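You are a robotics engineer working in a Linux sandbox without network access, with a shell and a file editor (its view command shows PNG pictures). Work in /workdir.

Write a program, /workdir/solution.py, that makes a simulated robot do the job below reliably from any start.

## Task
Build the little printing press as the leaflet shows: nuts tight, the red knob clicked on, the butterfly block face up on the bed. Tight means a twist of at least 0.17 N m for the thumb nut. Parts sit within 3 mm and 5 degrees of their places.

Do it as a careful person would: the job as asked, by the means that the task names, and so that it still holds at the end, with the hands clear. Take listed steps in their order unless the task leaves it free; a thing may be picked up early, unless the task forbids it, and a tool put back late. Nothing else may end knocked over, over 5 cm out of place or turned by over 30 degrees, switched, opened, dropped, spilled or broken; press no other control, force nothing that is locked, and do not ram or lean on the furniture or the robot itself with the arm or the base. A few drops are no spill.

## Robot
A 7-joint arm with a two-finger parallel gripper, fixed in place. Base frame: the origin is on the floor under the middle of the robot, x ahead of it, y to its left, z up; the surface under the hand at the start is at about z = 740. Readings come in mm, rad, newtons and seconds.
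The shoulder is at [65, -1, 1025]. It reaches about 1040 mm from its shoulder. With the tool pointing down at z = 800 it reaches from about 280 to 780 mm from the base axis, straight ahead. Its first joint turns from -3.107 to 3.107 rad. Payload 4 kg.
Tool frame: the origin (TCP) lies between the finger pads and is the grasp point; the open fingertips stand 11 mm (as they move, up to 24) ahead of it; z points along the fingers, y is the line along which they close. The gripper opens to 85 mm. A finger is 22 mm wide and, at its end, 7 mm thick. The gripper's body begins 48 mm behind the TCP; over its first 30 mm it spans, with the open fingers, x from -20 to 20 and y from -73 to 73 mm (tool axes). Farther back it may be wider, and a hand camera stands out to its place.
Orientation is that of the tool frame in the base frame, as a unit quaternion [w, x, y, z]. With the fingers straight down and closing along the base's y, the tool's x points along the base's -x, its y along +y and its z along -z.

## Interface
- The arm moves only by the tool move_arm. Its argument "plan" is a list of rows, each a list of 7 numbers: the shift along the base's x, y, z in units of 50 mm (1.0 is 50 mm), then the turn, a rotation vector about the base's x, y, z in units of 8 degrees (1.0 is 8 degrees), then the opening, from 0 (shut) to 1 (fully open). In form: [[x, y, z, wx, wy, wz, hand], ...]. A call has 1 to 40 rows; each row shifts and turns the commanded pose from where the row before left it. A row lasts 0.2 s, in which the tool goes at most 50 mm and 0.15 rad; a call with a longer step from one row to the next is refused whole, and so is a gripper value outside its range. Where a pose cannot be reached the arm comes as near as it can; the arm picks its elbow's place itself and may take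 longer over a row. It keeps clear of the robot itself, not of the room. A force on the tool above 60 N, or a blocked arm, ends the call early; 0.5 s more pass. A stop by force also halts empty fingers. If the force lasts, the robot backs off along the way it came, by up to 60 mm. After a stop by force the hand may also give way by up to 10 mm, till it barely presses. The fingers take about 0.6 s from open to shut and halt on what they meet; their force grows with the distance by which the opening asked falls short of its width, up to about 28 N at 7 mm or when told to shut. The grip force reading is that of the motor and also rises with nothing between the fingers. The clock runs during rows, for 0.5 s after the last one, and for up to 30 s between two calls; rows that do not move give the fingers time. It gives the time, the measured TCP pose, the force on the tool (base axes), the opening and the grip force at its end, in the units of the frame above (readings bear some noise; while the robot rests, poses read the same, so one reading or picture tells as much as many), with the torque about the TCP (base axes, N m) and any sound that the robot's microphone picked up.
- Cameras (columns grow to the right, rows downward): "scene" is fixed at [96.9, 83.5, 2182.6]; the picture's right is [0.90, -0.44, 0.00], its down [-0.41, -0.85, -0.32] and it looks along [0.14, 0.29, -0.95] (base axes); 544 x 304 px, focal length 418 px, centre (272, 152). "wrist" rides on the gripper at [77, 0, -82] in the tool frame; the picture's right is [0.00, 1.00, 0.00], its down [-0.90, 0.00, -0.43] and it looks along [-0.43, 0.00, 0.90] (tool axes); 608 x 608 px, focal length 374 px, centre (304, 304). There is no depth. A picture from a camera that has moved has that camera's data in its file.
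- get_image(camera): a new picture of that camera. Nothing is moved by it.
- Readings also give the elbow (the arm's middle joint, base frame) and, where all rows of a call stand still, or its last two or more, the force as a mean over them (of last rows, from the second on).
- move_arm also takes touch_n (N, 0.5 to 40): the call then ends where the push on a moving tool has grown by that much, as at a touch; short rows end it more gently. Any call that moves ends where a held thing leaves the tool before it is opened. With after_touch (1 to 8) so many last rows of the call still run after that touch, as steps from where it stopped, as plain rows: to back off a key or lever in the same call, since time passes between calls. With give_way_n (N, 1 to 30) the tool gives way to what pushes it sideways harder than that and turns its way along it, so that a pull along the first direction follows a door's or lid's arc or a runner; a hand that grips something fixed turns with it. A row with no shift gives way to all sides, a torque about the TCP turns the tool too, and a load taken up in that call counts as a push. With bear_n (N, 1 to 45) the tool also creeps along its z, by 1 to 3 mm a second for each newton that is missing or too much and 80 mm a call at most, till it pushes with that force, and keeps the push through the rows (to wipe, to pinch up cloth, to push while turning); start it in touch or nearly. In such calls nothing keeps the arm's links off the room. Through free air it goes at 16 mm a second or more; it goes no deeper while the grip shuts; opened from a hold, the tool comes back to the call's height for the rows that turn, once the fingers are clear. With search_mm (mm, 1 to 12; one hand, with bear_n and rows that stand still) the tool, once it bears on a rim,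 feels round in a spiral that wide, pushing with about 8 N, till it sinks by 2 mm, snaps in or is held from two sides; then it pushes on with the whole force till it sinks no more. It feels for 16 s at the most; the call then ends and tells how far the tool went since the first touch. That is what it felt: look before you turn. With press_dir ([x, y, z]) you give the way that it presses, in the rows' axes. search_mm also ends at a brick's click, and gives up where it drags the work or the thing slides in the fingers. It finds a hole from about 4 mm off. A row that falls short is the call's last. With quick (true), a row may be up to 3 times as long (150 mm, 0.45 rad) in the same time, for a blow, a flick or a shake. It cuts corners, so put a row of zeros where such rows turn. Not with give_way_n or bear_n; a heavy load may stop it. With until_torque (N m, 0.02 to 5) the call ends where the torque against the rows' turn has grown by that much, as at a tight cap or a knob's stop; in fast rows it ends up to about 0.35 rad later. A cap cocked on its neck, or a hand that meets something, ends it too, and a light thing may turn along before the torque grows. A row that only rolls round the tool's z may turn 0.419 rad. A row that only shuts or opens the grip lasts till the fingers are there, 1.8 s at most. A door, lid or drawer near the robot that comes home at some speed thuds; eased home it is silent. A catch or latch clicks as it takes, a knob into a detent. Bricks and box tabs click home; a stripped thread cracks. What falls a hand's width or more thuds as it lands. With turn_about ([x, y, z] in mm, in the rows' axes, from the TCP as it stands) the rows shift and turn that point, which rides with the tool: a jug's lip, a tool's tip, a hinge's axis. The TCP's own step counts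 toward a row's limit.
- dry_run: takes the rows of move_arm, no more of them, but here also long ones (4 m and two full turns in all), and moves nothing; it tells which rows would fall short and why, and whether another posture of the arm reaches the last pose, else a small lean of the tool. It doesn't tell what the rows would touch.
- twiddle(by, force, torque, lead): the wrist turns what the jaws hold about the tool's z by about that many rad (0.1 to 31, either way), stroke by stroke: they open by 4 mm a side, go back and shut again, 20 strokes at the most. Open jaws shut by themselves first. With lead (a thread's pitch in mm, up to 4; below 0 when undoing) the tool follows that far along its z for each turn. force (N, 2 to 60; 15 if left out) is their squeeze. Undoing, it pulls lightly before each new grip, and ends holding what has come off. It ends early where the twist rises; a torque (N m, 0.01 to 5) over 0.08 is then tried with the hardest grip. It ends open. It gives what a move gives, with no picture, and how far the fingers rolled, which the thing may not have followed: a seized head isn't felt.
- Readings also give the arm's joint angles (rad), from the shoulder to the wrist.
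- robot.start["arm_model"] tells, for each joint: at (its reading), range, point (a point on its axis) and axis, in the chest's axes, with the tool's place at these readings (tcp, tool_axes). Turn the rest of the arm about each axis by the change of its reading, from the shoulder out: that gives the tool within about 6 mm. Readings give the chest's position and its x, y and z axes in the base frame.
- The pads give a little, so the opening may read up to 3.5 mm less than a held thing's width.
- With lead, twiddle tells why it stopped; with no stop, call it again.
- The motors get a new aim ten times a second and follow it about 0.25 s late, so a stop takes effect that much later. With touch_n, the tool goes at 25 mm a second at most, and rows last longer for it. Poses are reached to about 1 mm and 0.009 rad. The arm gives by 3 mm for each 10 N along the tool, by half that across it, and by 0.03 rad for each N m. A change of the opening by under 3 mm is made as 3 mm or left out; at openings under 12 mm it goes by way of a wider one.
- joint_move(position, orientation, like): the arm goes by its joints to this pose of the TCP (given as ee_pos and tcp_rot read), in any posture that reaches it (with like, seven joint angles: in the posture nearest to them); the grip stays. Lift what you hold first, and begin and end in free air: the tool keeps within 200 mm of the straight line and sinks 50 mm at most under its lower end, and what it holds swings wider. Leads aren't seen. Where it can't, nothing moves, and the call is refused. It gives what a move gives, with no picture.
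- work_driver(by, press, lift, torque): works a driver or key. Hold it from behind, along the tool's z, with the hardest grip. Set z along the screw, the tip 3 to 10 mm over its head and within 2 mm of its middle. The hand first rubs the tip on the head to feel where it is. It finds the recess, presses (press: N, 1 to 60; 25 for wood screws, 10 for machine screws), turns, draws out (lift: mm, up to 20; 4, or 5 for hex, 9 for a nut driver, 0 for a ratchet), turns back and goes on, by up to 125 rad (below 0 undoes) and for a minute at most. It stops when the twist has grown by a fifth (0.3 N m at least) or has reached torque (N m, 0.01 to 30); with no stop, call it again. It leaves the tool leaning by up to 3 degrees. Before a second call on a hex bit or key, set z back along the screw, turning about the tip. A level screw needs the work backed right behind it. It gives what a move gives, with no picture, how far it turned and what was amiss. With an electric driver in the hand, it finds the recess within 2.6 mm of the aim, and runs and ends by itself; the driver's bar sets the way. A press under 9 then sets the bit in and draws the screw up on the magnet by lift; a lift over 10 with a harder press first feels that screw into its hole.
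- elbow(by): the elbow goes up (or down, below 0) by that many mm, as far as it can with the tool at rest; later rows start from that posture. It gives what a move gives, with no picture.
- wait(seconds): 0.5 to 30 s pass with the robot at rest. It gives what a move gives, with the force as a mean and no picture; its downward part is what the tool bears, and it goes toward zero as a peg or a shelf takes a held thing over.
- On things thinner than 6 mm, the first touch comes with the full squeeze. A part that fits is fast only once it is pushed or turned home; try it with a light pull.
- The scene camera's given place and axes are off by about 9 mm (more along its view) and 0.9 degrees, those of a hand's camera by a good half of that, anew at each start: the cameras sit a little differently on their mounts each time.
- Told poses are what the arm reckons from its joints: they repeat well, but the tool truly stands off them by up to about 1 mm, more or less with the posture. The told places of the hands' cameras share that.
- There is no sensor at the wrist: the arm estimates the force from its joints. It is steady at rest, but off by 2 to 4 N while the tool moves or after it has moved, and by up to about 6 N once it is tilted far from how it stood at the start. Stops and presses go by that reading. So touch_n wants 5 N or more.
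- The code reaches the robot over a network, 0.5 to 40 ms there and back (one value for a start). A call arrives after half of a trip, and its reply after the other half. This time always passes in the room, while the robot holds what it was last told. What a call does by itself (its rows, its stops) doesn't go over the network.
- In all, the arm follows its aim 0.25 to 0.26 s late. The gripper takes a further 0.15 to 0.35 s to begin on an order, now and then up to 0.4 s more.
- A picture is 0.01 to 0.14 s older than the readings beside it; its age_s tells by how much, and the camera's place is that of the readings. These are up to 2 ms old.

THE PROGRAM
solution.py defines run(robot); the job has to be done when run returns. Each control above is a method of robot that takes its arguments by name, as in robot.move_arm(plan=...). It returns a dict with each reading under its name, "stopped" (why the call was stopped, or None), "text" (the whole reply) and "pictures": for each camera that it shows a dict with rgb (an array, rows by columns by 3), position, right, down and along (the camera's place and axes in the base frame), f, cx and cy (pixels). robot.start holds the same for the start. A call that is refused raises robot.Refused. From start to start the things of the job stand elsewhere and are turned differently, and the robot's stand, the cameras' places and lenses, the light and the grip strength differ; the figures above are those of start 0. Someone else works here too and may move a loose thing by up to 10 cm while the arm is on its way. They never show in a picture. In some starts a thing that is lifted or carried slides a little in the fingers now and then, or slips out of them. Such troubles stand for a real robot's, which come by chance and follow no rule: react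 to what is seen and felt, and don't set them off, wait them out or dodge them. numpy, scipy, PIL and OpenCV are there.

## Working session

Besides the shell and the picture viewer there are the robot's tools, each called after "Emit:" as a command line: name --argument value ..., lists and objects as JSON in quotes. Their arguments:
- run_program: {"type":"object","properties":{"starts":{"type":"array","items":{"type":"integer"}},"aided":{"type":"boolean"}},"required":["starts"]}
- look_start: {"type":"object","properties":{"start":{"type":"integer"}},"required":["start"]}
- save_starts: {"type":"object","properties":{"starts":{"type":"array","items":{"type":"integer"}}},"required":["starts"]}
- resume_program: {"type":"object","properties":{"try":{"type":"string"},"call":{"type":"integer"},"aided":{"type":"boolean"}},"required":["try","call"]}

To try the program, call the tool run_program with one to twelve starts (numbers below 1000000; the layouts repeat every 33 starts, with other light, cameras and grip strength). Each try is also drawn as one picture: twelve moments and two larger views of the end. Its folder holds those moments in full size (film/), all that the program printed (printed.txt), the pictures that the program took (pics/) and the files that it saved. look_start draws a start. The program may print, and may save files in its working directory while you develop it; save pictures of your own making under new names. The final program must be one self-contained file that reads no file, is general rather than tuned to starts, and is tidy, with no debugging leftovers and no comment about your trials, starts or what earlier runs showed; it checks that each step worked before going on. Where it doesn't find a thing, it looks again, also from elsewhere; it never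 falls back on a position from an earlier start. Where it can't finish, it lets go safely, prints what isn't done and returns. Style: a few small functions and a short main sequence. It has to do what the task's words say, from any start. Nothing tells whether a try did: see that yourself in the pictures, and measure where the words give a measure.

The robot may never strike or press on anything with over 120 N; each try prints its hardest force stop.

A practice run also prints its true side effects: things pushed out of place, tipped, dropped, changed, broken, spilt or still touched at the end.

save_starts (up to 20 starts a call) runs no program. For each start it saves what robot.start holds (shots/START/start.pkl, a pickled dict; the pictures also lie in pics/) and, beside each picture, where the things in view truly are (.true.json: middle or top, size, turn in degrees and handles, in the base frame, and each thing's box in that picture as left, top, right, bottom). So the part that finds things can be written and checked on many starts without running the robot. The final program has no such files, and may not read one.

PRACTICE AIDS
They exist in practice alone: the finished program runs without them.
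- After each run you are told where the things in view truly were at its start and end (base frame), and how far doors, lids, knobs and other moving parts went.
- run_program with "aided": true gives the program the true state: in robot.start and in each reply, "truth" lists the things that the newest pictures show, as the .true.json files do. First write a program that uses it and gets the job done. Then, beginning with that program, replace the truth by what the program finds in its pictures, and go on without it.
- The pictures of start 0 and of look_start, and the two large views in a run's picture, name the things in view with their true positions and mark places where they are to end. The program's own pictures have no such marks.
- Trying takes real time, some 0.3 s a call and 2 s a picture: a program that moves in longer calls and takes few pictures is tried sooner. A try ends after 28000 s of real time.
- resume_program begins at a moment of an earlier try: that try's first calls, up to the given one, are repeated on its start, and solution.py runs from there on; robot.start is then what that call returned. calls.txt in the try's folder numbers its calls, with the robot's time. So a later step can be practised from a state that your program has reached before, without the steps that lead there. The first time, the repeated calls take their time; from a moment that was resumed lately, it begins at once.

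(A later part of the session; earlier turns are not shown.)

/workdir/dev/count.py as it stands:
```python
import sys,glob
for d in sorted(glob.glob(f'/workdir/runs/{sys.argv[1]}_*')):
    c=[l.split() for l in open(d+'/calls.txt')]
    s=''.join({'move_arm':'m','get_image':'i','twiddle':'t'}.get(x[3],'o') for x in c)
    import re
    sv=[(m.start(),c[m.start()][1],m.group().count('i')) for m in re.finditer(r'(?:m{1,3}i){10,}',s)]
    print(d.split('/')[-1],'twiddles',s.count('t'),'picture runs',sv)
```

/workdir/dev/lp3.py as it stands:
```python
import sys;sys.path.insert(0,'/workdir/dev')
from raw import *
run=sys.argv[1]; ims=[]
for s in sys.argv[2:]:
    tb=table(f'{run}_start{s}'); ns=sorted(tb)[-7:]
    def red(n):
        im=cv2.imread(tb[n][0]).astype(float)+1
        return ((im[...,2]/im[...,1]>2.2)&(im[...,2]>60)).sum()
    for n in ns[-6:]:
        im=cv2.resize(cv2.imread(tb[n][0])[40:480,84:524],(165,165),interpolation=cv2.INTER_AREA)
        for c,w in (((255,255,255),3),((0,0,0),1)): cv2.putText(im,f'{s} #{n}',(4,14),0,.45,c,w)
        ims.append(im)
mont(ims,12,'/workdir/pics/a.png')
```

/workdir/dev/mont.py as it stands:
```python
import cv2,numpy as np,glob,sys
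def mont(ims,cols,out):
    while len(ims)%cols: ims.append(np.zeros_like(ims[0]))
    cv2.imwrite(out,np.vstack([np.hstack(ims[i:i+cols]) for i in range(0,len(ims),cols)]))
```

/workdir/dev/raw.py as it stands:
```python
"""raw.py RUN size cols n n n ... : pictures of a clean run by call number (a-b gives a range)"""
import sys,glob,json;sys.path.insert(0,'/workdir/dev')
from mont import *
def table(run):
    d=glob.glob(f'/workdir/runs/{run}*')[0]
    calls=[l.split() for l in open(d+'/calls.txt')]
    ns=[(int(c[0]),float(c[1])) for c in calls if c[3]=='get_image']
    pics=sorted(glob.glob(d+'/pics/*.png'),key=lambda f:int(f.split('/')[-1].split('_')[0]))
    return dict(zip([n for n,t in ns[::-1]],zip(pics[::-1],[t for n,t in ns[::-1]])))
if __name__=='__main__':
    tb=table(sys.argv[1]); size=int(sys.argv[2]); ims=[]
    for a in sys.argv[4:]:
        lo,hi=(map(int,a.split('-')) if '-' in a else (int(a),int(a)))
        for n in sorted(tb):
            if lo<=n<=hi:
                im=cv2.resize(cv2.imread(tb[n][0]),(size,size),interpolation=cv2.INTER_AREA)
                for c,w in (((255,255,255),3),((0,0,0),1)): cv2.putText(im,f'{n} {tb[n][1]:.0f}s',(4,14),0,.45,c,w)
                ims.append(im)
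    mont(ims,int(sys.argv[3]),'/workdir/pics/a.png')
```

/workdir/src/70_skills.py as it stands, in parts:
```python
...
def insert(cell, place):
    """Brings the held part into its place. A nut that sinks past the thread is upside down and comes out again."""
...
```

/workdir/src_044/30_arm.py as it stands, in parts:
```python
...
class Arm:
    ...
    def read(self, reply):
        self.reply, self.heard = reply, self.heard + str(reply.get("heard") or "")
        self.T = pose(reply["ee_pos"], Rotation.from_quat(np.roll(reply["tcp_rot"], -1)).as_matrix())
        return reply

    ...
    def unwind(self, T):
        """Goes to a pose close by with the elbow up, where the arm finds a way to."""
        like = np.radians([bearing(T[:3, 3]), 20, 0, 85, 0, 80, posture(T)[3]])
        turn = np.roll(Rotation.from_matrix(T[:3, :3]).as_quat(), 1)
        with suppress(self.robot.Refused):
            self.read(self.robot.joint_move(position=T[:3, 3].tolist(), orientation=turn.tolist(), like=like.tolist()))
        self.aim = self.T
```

```bash
cd /workdir; for d in runs/046_*; do echo -n "$(cat $d/printed.txt | wc -c) "; done; echo; python dev/count.py 046
cat > /tmp/ends3.py <<'E'
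src=open('/tmp/ends.py').read()
T={382:("496,411,-45","F464,442,811,135 B527,379,846,-45 R464,442,863,-45 F528,379,811,-45 B463,442,846,-45 R527,380,863,-46 T496,410,828,45 E497,412,809,-45 L457,372,818,-45 N482,460,874,0 N447,425,874,0 N545,397,874,0 N509,362,874,0"),
383:("314,461,-44","F282,493,811,136 B282,493,846,136 R281,492,863,136 F346,430,811,136 B346,430,846,-44 R345,430,863,-44 D319,457,790,-135 T315,461,828,-134 E314,461,809,-44 L276,422,818,-45 N328,412,874,0 N299,510,874,0 N264,474,874,0 N363,448,874,0 K360,415,790,-135"),
384:("483,363,-131","F513,396,811,49 B455,329,846,49 R453,329,863,49 F454,329,811,49 B513,396,846,49 R513,396,863,-131 D479,358,790,139 T483,362,828,139 E483,362,809,-131 L441,399,818,-130 N531,380,874,0 N435,345,874,0 N473,313,874,0 N493,413,874,0 K441,313,790,139"),
385:("496,411,-45","F464,443,811,-45 B464,443,846,-45 R464,442,863,135 F528,380,811,135 B527,380,846,135 R528,380,863,-45 D500,407,790,-135 T495,412,828,45 E496,412,809,135 L457,373,818,-45 N482,460,874,0 N509,362,874,0 N446,425,874,0 N545,397,874,0"),
386:("299,476,-46","F269,508,811,134 B332,444,846,-46 R268,507,863,134 F331,444,811,134 B269,508,846,-46 R330,444,863,-46 D305,471,790,-136 T300,477,828,-136 E300,476,809,-45 L260,438,818,-46 N313,426,874,0 N286,525,874,0 N348,461,874,0 N250,490,874,0 K345,429,790,-136"),
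388:("417,57,-177","F461,59,811,-179 B373,55,846,-176 R373,55,863,-177 F372,56,811,-176 B461,59,846,-179 R461,60,863,-178 D409,57,790,92 T418,57,828,92 E416,58,809,-177 L415,112,818,-177 N371,80,874,0 N463,34,874,0 N460,84,874,0 N374,30,874,0 K351,55,790,-87"),
390:("542,239,-46","F511,271,811,-45 B573,207,846,-46 R511,271,863,-46 F573,207,811,-46 B511,271,846,135 R574,207,863,-46 D548,234,790,-136 T542,239,828,44 E543,240,809,-46 L503,200,818,-46 N555,190,874,0 N529,288,874,0 N493,253,874,0 N591,224,874,0"),
391:("284,481,-45","F252,513,811,135 B315,451,846,-45 R252,514,863,135 F315,451,811,135 B252,513,846,-45 R315,450,863,135 D288,478,790,-135 T284,482,828,-135 E283,482,809,-45 L244,443,818,-45 N270,531,874,0 N234,495,874,0 N297,432,874,0 N333,468,874,0 K330,436,790,-135"),
392:("326,416,-125","F351,453,811,-125 B351,453,846,55 R300,380,863,54 F300,380,811,56 B300,381,846,56 R351,453,863,-125 T325,416,828,145 E326,417,809,55 L281,448,818,-125 N372,438,874,0 N280,395,874,0 N331,467,874,0 N321,366,874,0 K287,363,790,144"),
393:("426,56,-96","F431,101,811,-96 B432,101,846,-96 R420,11,863,-97 F421,12,811,-97 B421,12,846,-97 R431,100,863,83 D425,50,790,174 T426,56,828,173 E426,56,809,-96 L371,62,818,-96 N455,97,874,0 N396,15,874,0 N406,103,874,0 N445,9,874,0 K419,-8,790,174")}
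import numpy as np
exec(src[src.index('two='):])
E
python /tmp/ends3.py; python dev/lp3.py 046 382 383 384 385 386 388 390 391 392 393; cp pics/a.png pics/b.png; python dev/raw.py 046_start388 400 5 450-513
```

```text
0 0 0 0 0 0 0 0 0 0 
046_start382 twiddles 38 picture runs [(3, '11.7', 21), (445, '1173.8', 16)]
046_start383 twiddles 20 picture runs [(6, '11.7', 20), (204, '393.8', 16), (330, '628.7', 13), (417, '774.4', 13)]
046_start384 twiddles 26 picture runs [(3, '10.8', 20)]
046_start385 twiddles 20 picture runs [(3, '15.4', 21), (253, '501.3', 17)]
046_start386 twiddles 22 picture runs [(3, '16.3', 20)]
046_start388 twiddles 24 picture runs [(3, '13.1', 20)]
046_start390 twiddles 20 picture runs [(3, '16.3', 20)]
046_start391 twiddles 20 picture runs [(3, '15.1', 20), (47, '135.7', 13), (149, '350.0', 13), (493, '1282.0', 13)]
046_start392 twiddles 20 picture runs [(3, '15.9', 20)]
046_start393 twiddles 20 picture runs [(3, '13.6', 20)]
382 worst mm (np.float64(1.6), 'B') worst deg 1.0
383 worst mm (np.float64(1.2), 'K') worst deg 1.0
384 worst mm (np.float64(1.3), 'B') worst deg 1.0
385 worst mm (np.float64(1.4), 'T') worst deg 0
386 worst mm (np.float64(2.1), 'B') worst deg 1.0
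388 worst mm (np.float64(1.6), 'K') worst deg 2.0
390 worst mm (np.float64(1.4), 'E') worst deg 1.0
391 worst mm (np.float64(2.2), 'D') worst deg 0
392 worst mm (np.float64(1.6), 'K') worst deg 1.0
393 worst mm (np.float64(1.5), 'R') worst deg 1.0
```

View /workdir/pics/b.png

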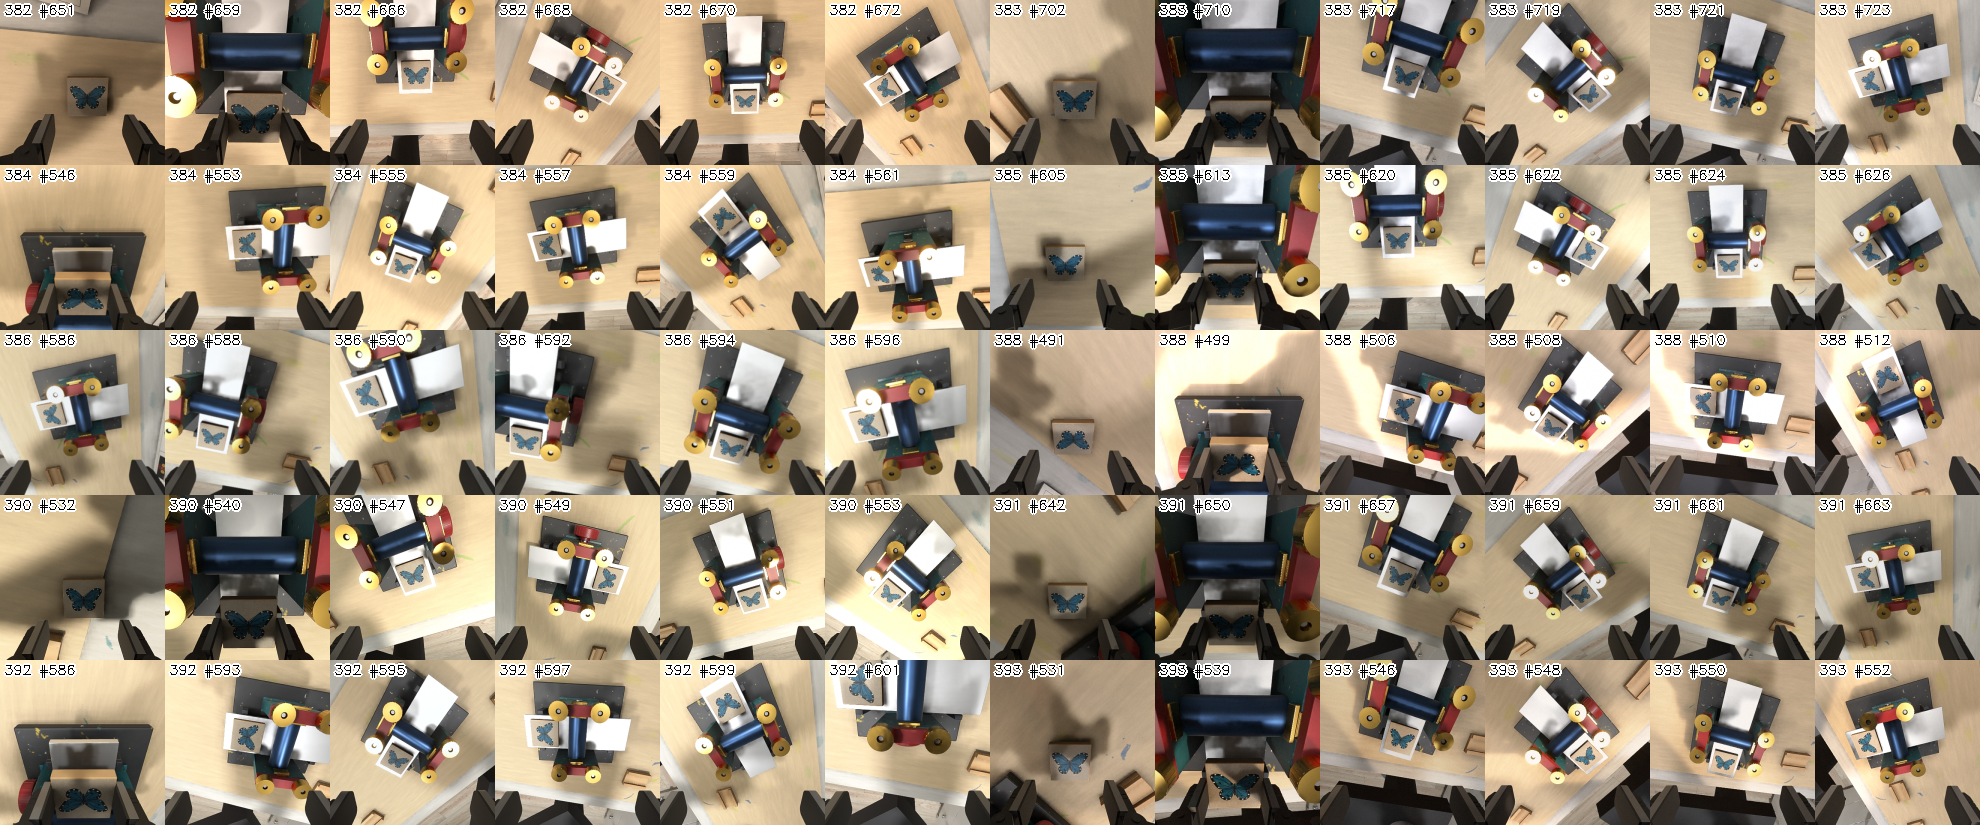

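View /workdir/pics/a.png

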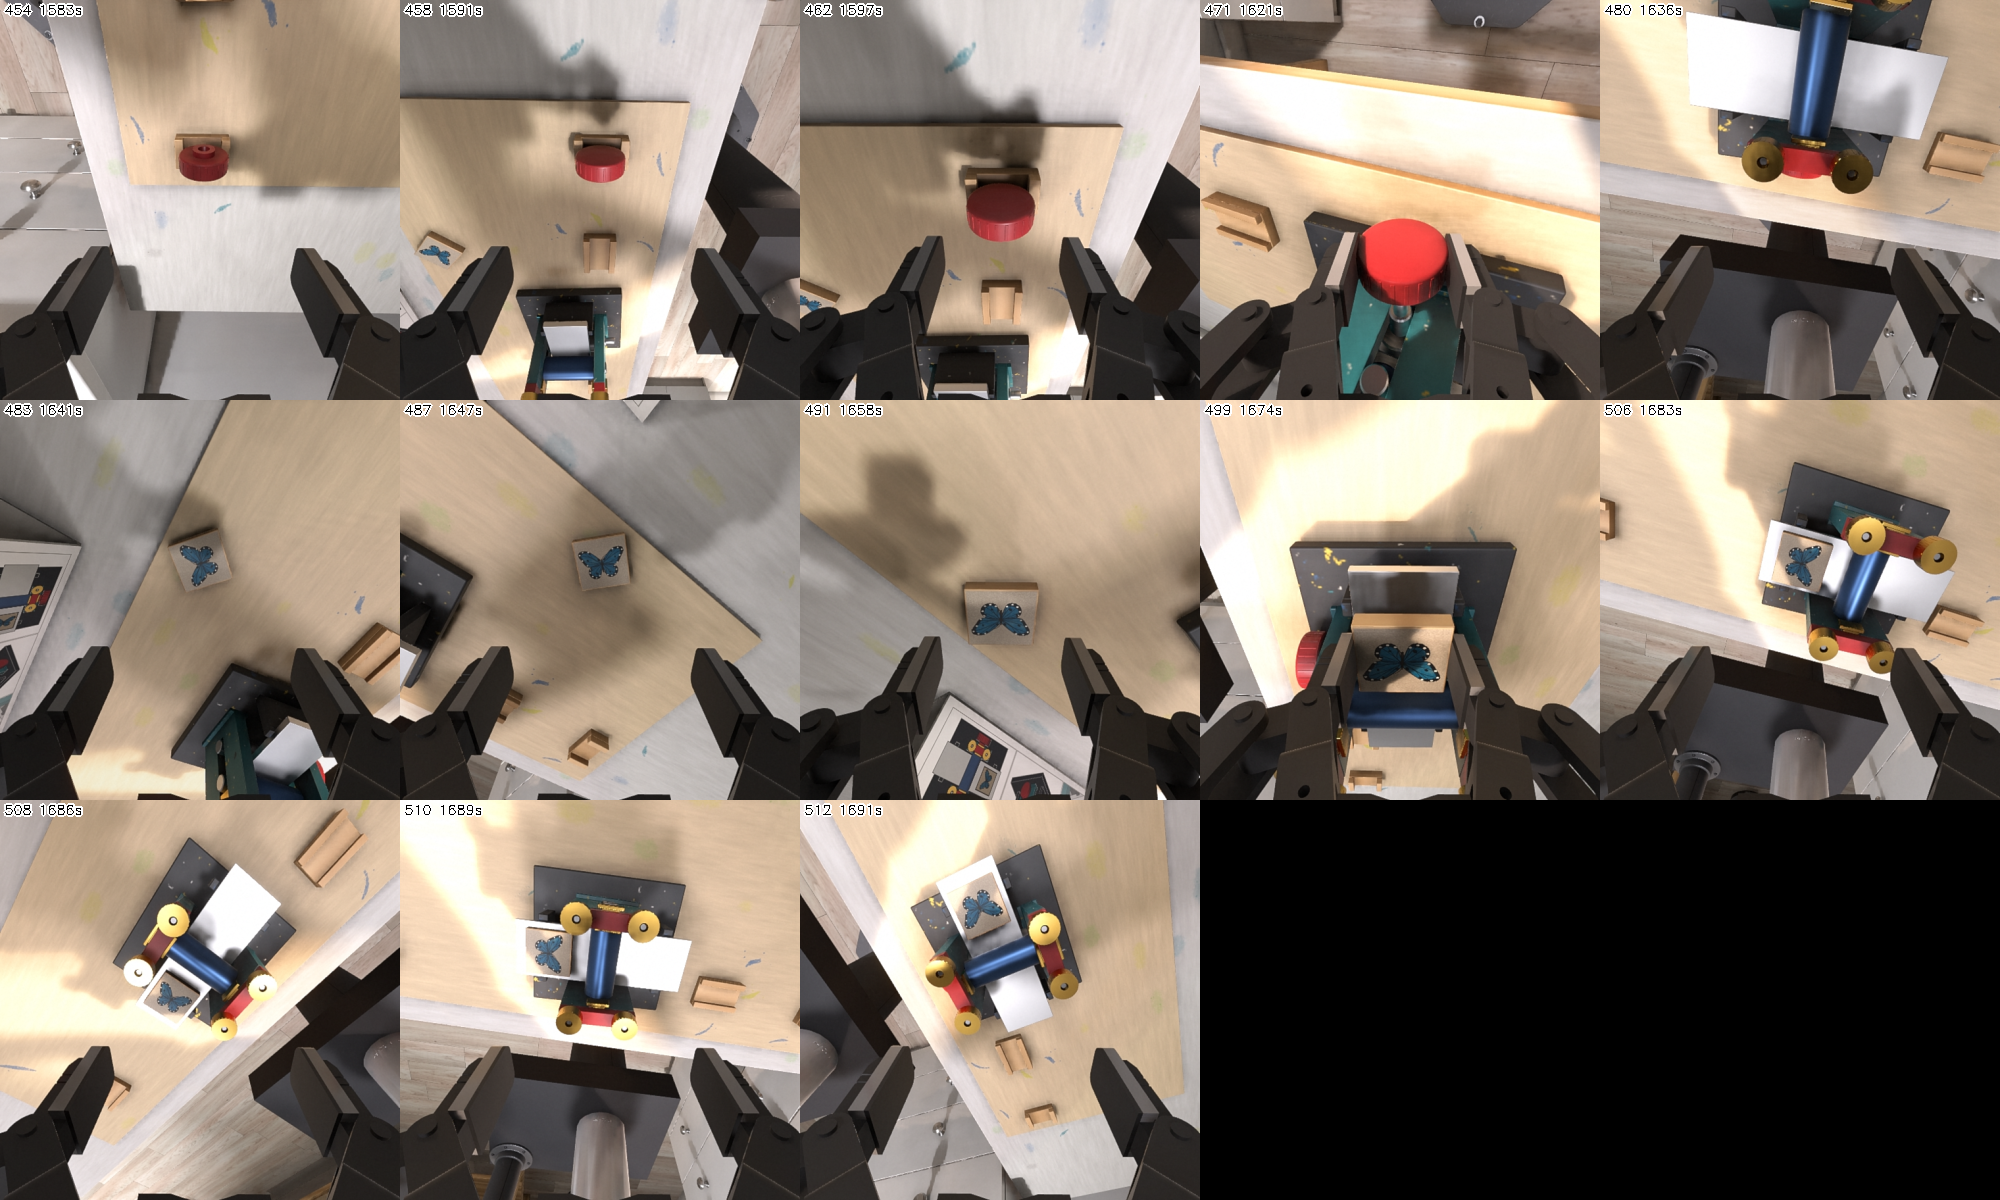

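```bash
cd /workdir && cat > dev/events.py <<'E'
import sys,re;sys.path.insert(0,'/workdir/dev')
from raw import *
ims=[]
for d in sorted(glob.glob('/workdir/runs/04[456]_*')):
    name=d.split('/')[-1]; tb=table(name); ns=sorted(tb)
    P=[json.load(open(tb[n][0][:-4]+'.json')) for n in ns]; pos=np.array([p['position'] for p in P])
    # a sweep: ten pictures in a row from about the height of the first sweep, the first of them near its first
    z0=np.median(pos[2:12,2]); i=22
    while i<len(ns)-10:
        if all(abs(pos[i+k,2]-z0)<60 for k in range(10)) and np.linalg.norm(pos[i]-pos[2])<110 and np.linalg.norm(pos[i+4]-pos[6])<130:
            print(name,ns[i-1],'->',ns[i],'calls between',ns[i]-ns[i-1])
            for n in ns[i-3:i]:
                im=cv2.resize(cv2.imread(tb[n][0]),(165,165),interpolation=cv2.INTER_AREA)
                for c,w in (((255,255,255),3),((0,0,0),1)): cv2.putText(im,f'{name[-3:]} #{n}',(4,14),0,.45,c,w)
                ims.append(im)
            i+=10
        else: i+=1
mont(ims,12,'/workdir/pics/a.png')
E
python dev/events.py
```

```text
044_start362 66 -> 73 calls between 7
044_start362 214 -> 217 calls between 3
044_start366 396 -> 399 calls between 3
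044_start369 212 -> 220 calls between 8
044_start369 462 -> 465 calls between 3
044_start371 108 -> 116 calls between 8
044_start371 317 -> 325 calls between 8
045_start377 94 -> 101 calls between 7
045_start377 128 -> 138 calls between 10
045_start377 362 -> 365 calls between 3
045_start378 115 -> 118 calls between 3
046_start382 457 -> 460 calls between 3
046_start385 268 -> 271 calls between 3
046_start391 44 -> 51 calls between 7
046_start391 146 -> 153 calls between 7
046_start391 489 -> 497 calls between 8
```

View /workdir/pics/a.png

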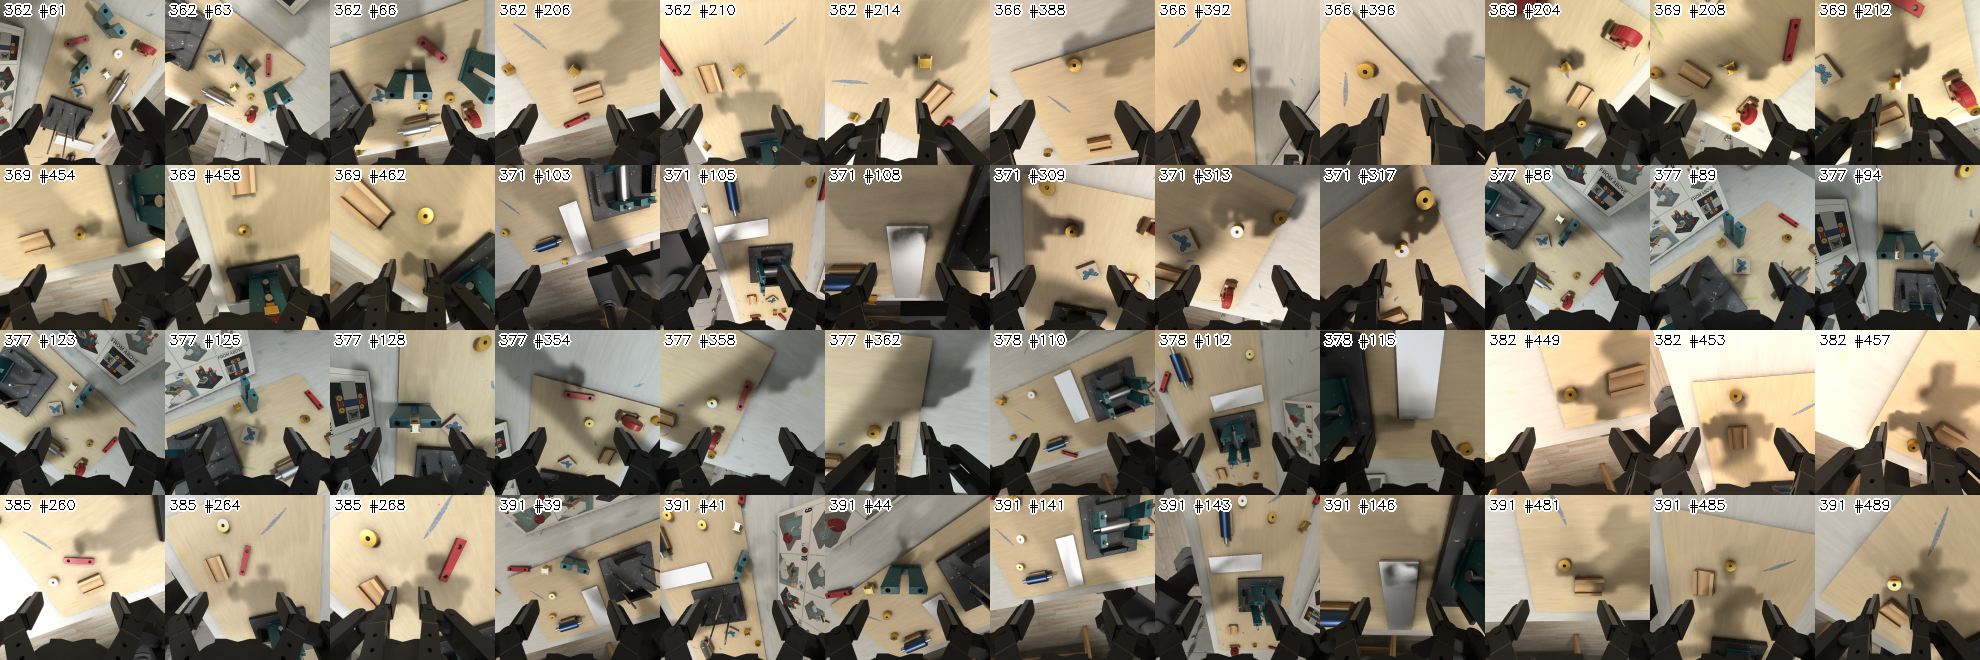

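```bash
cd /workdir && python dev/raw.py 046_start383 165 12 205-222 318-360 405-460 && for n in 327 414; do awk -v n=$n '$1>=n-3 && $1<=n+9 {printf "%s@%s:%s ", $1,$2,substr($4,1,3)}' runs/046_start383/calls.txt; echo; done; cmp solution.py solution_044.py && cmp solution.py runs/046_start393/solution.py && echo same; grep -nE "note\(|save_state|open\(|truth|pickle|import " solution.py; python -m pyflakes solution.py 2>&1 | head
```

```text
324@618.6:mov 325@621.1:mov 326@621.1:get 327@622.0:mov 328@624.2:mov 329@625.7:mov 330@627.2:mov 331@628.7:mov 332@630.1:mov 333@633.7:mov 334@633.7:get 335@636.2:mov 336@636.2:get 
411@764.7:mov 412@766.1:mov 413@768.6:mov 414@768.6:get 415@769.5:mov 416@771.6:mov 417@773.1:mov 418@774.4:mov 419@775.7:mov 420@781.0:mov 421@781.0:get 422@783.5:mov 423@783.5:get 
same
7:from contextlib import suppress
8:from functools import cached_property, lru_cache
9:from itertools import islice, product
11:import cv2
12:import numpy as np
13:from numpy.linalg import inv, norm
14:from scipy.spatial import ConvexHull
15:from scipy.spatial.transform import Rotation
python3.13: No module named pyflakes
```

View /workdir/pics/a.png

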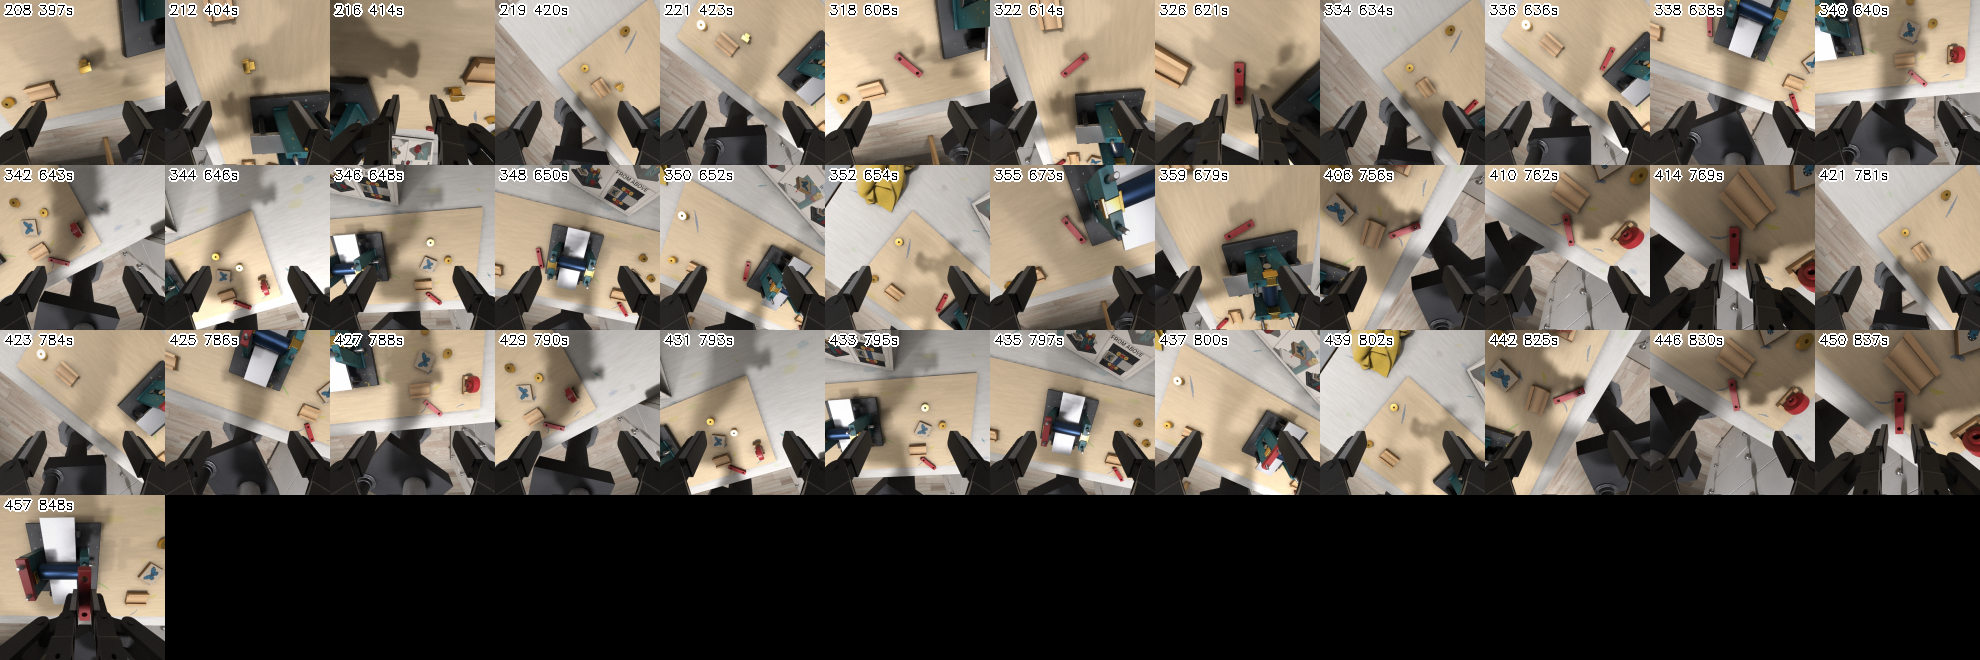

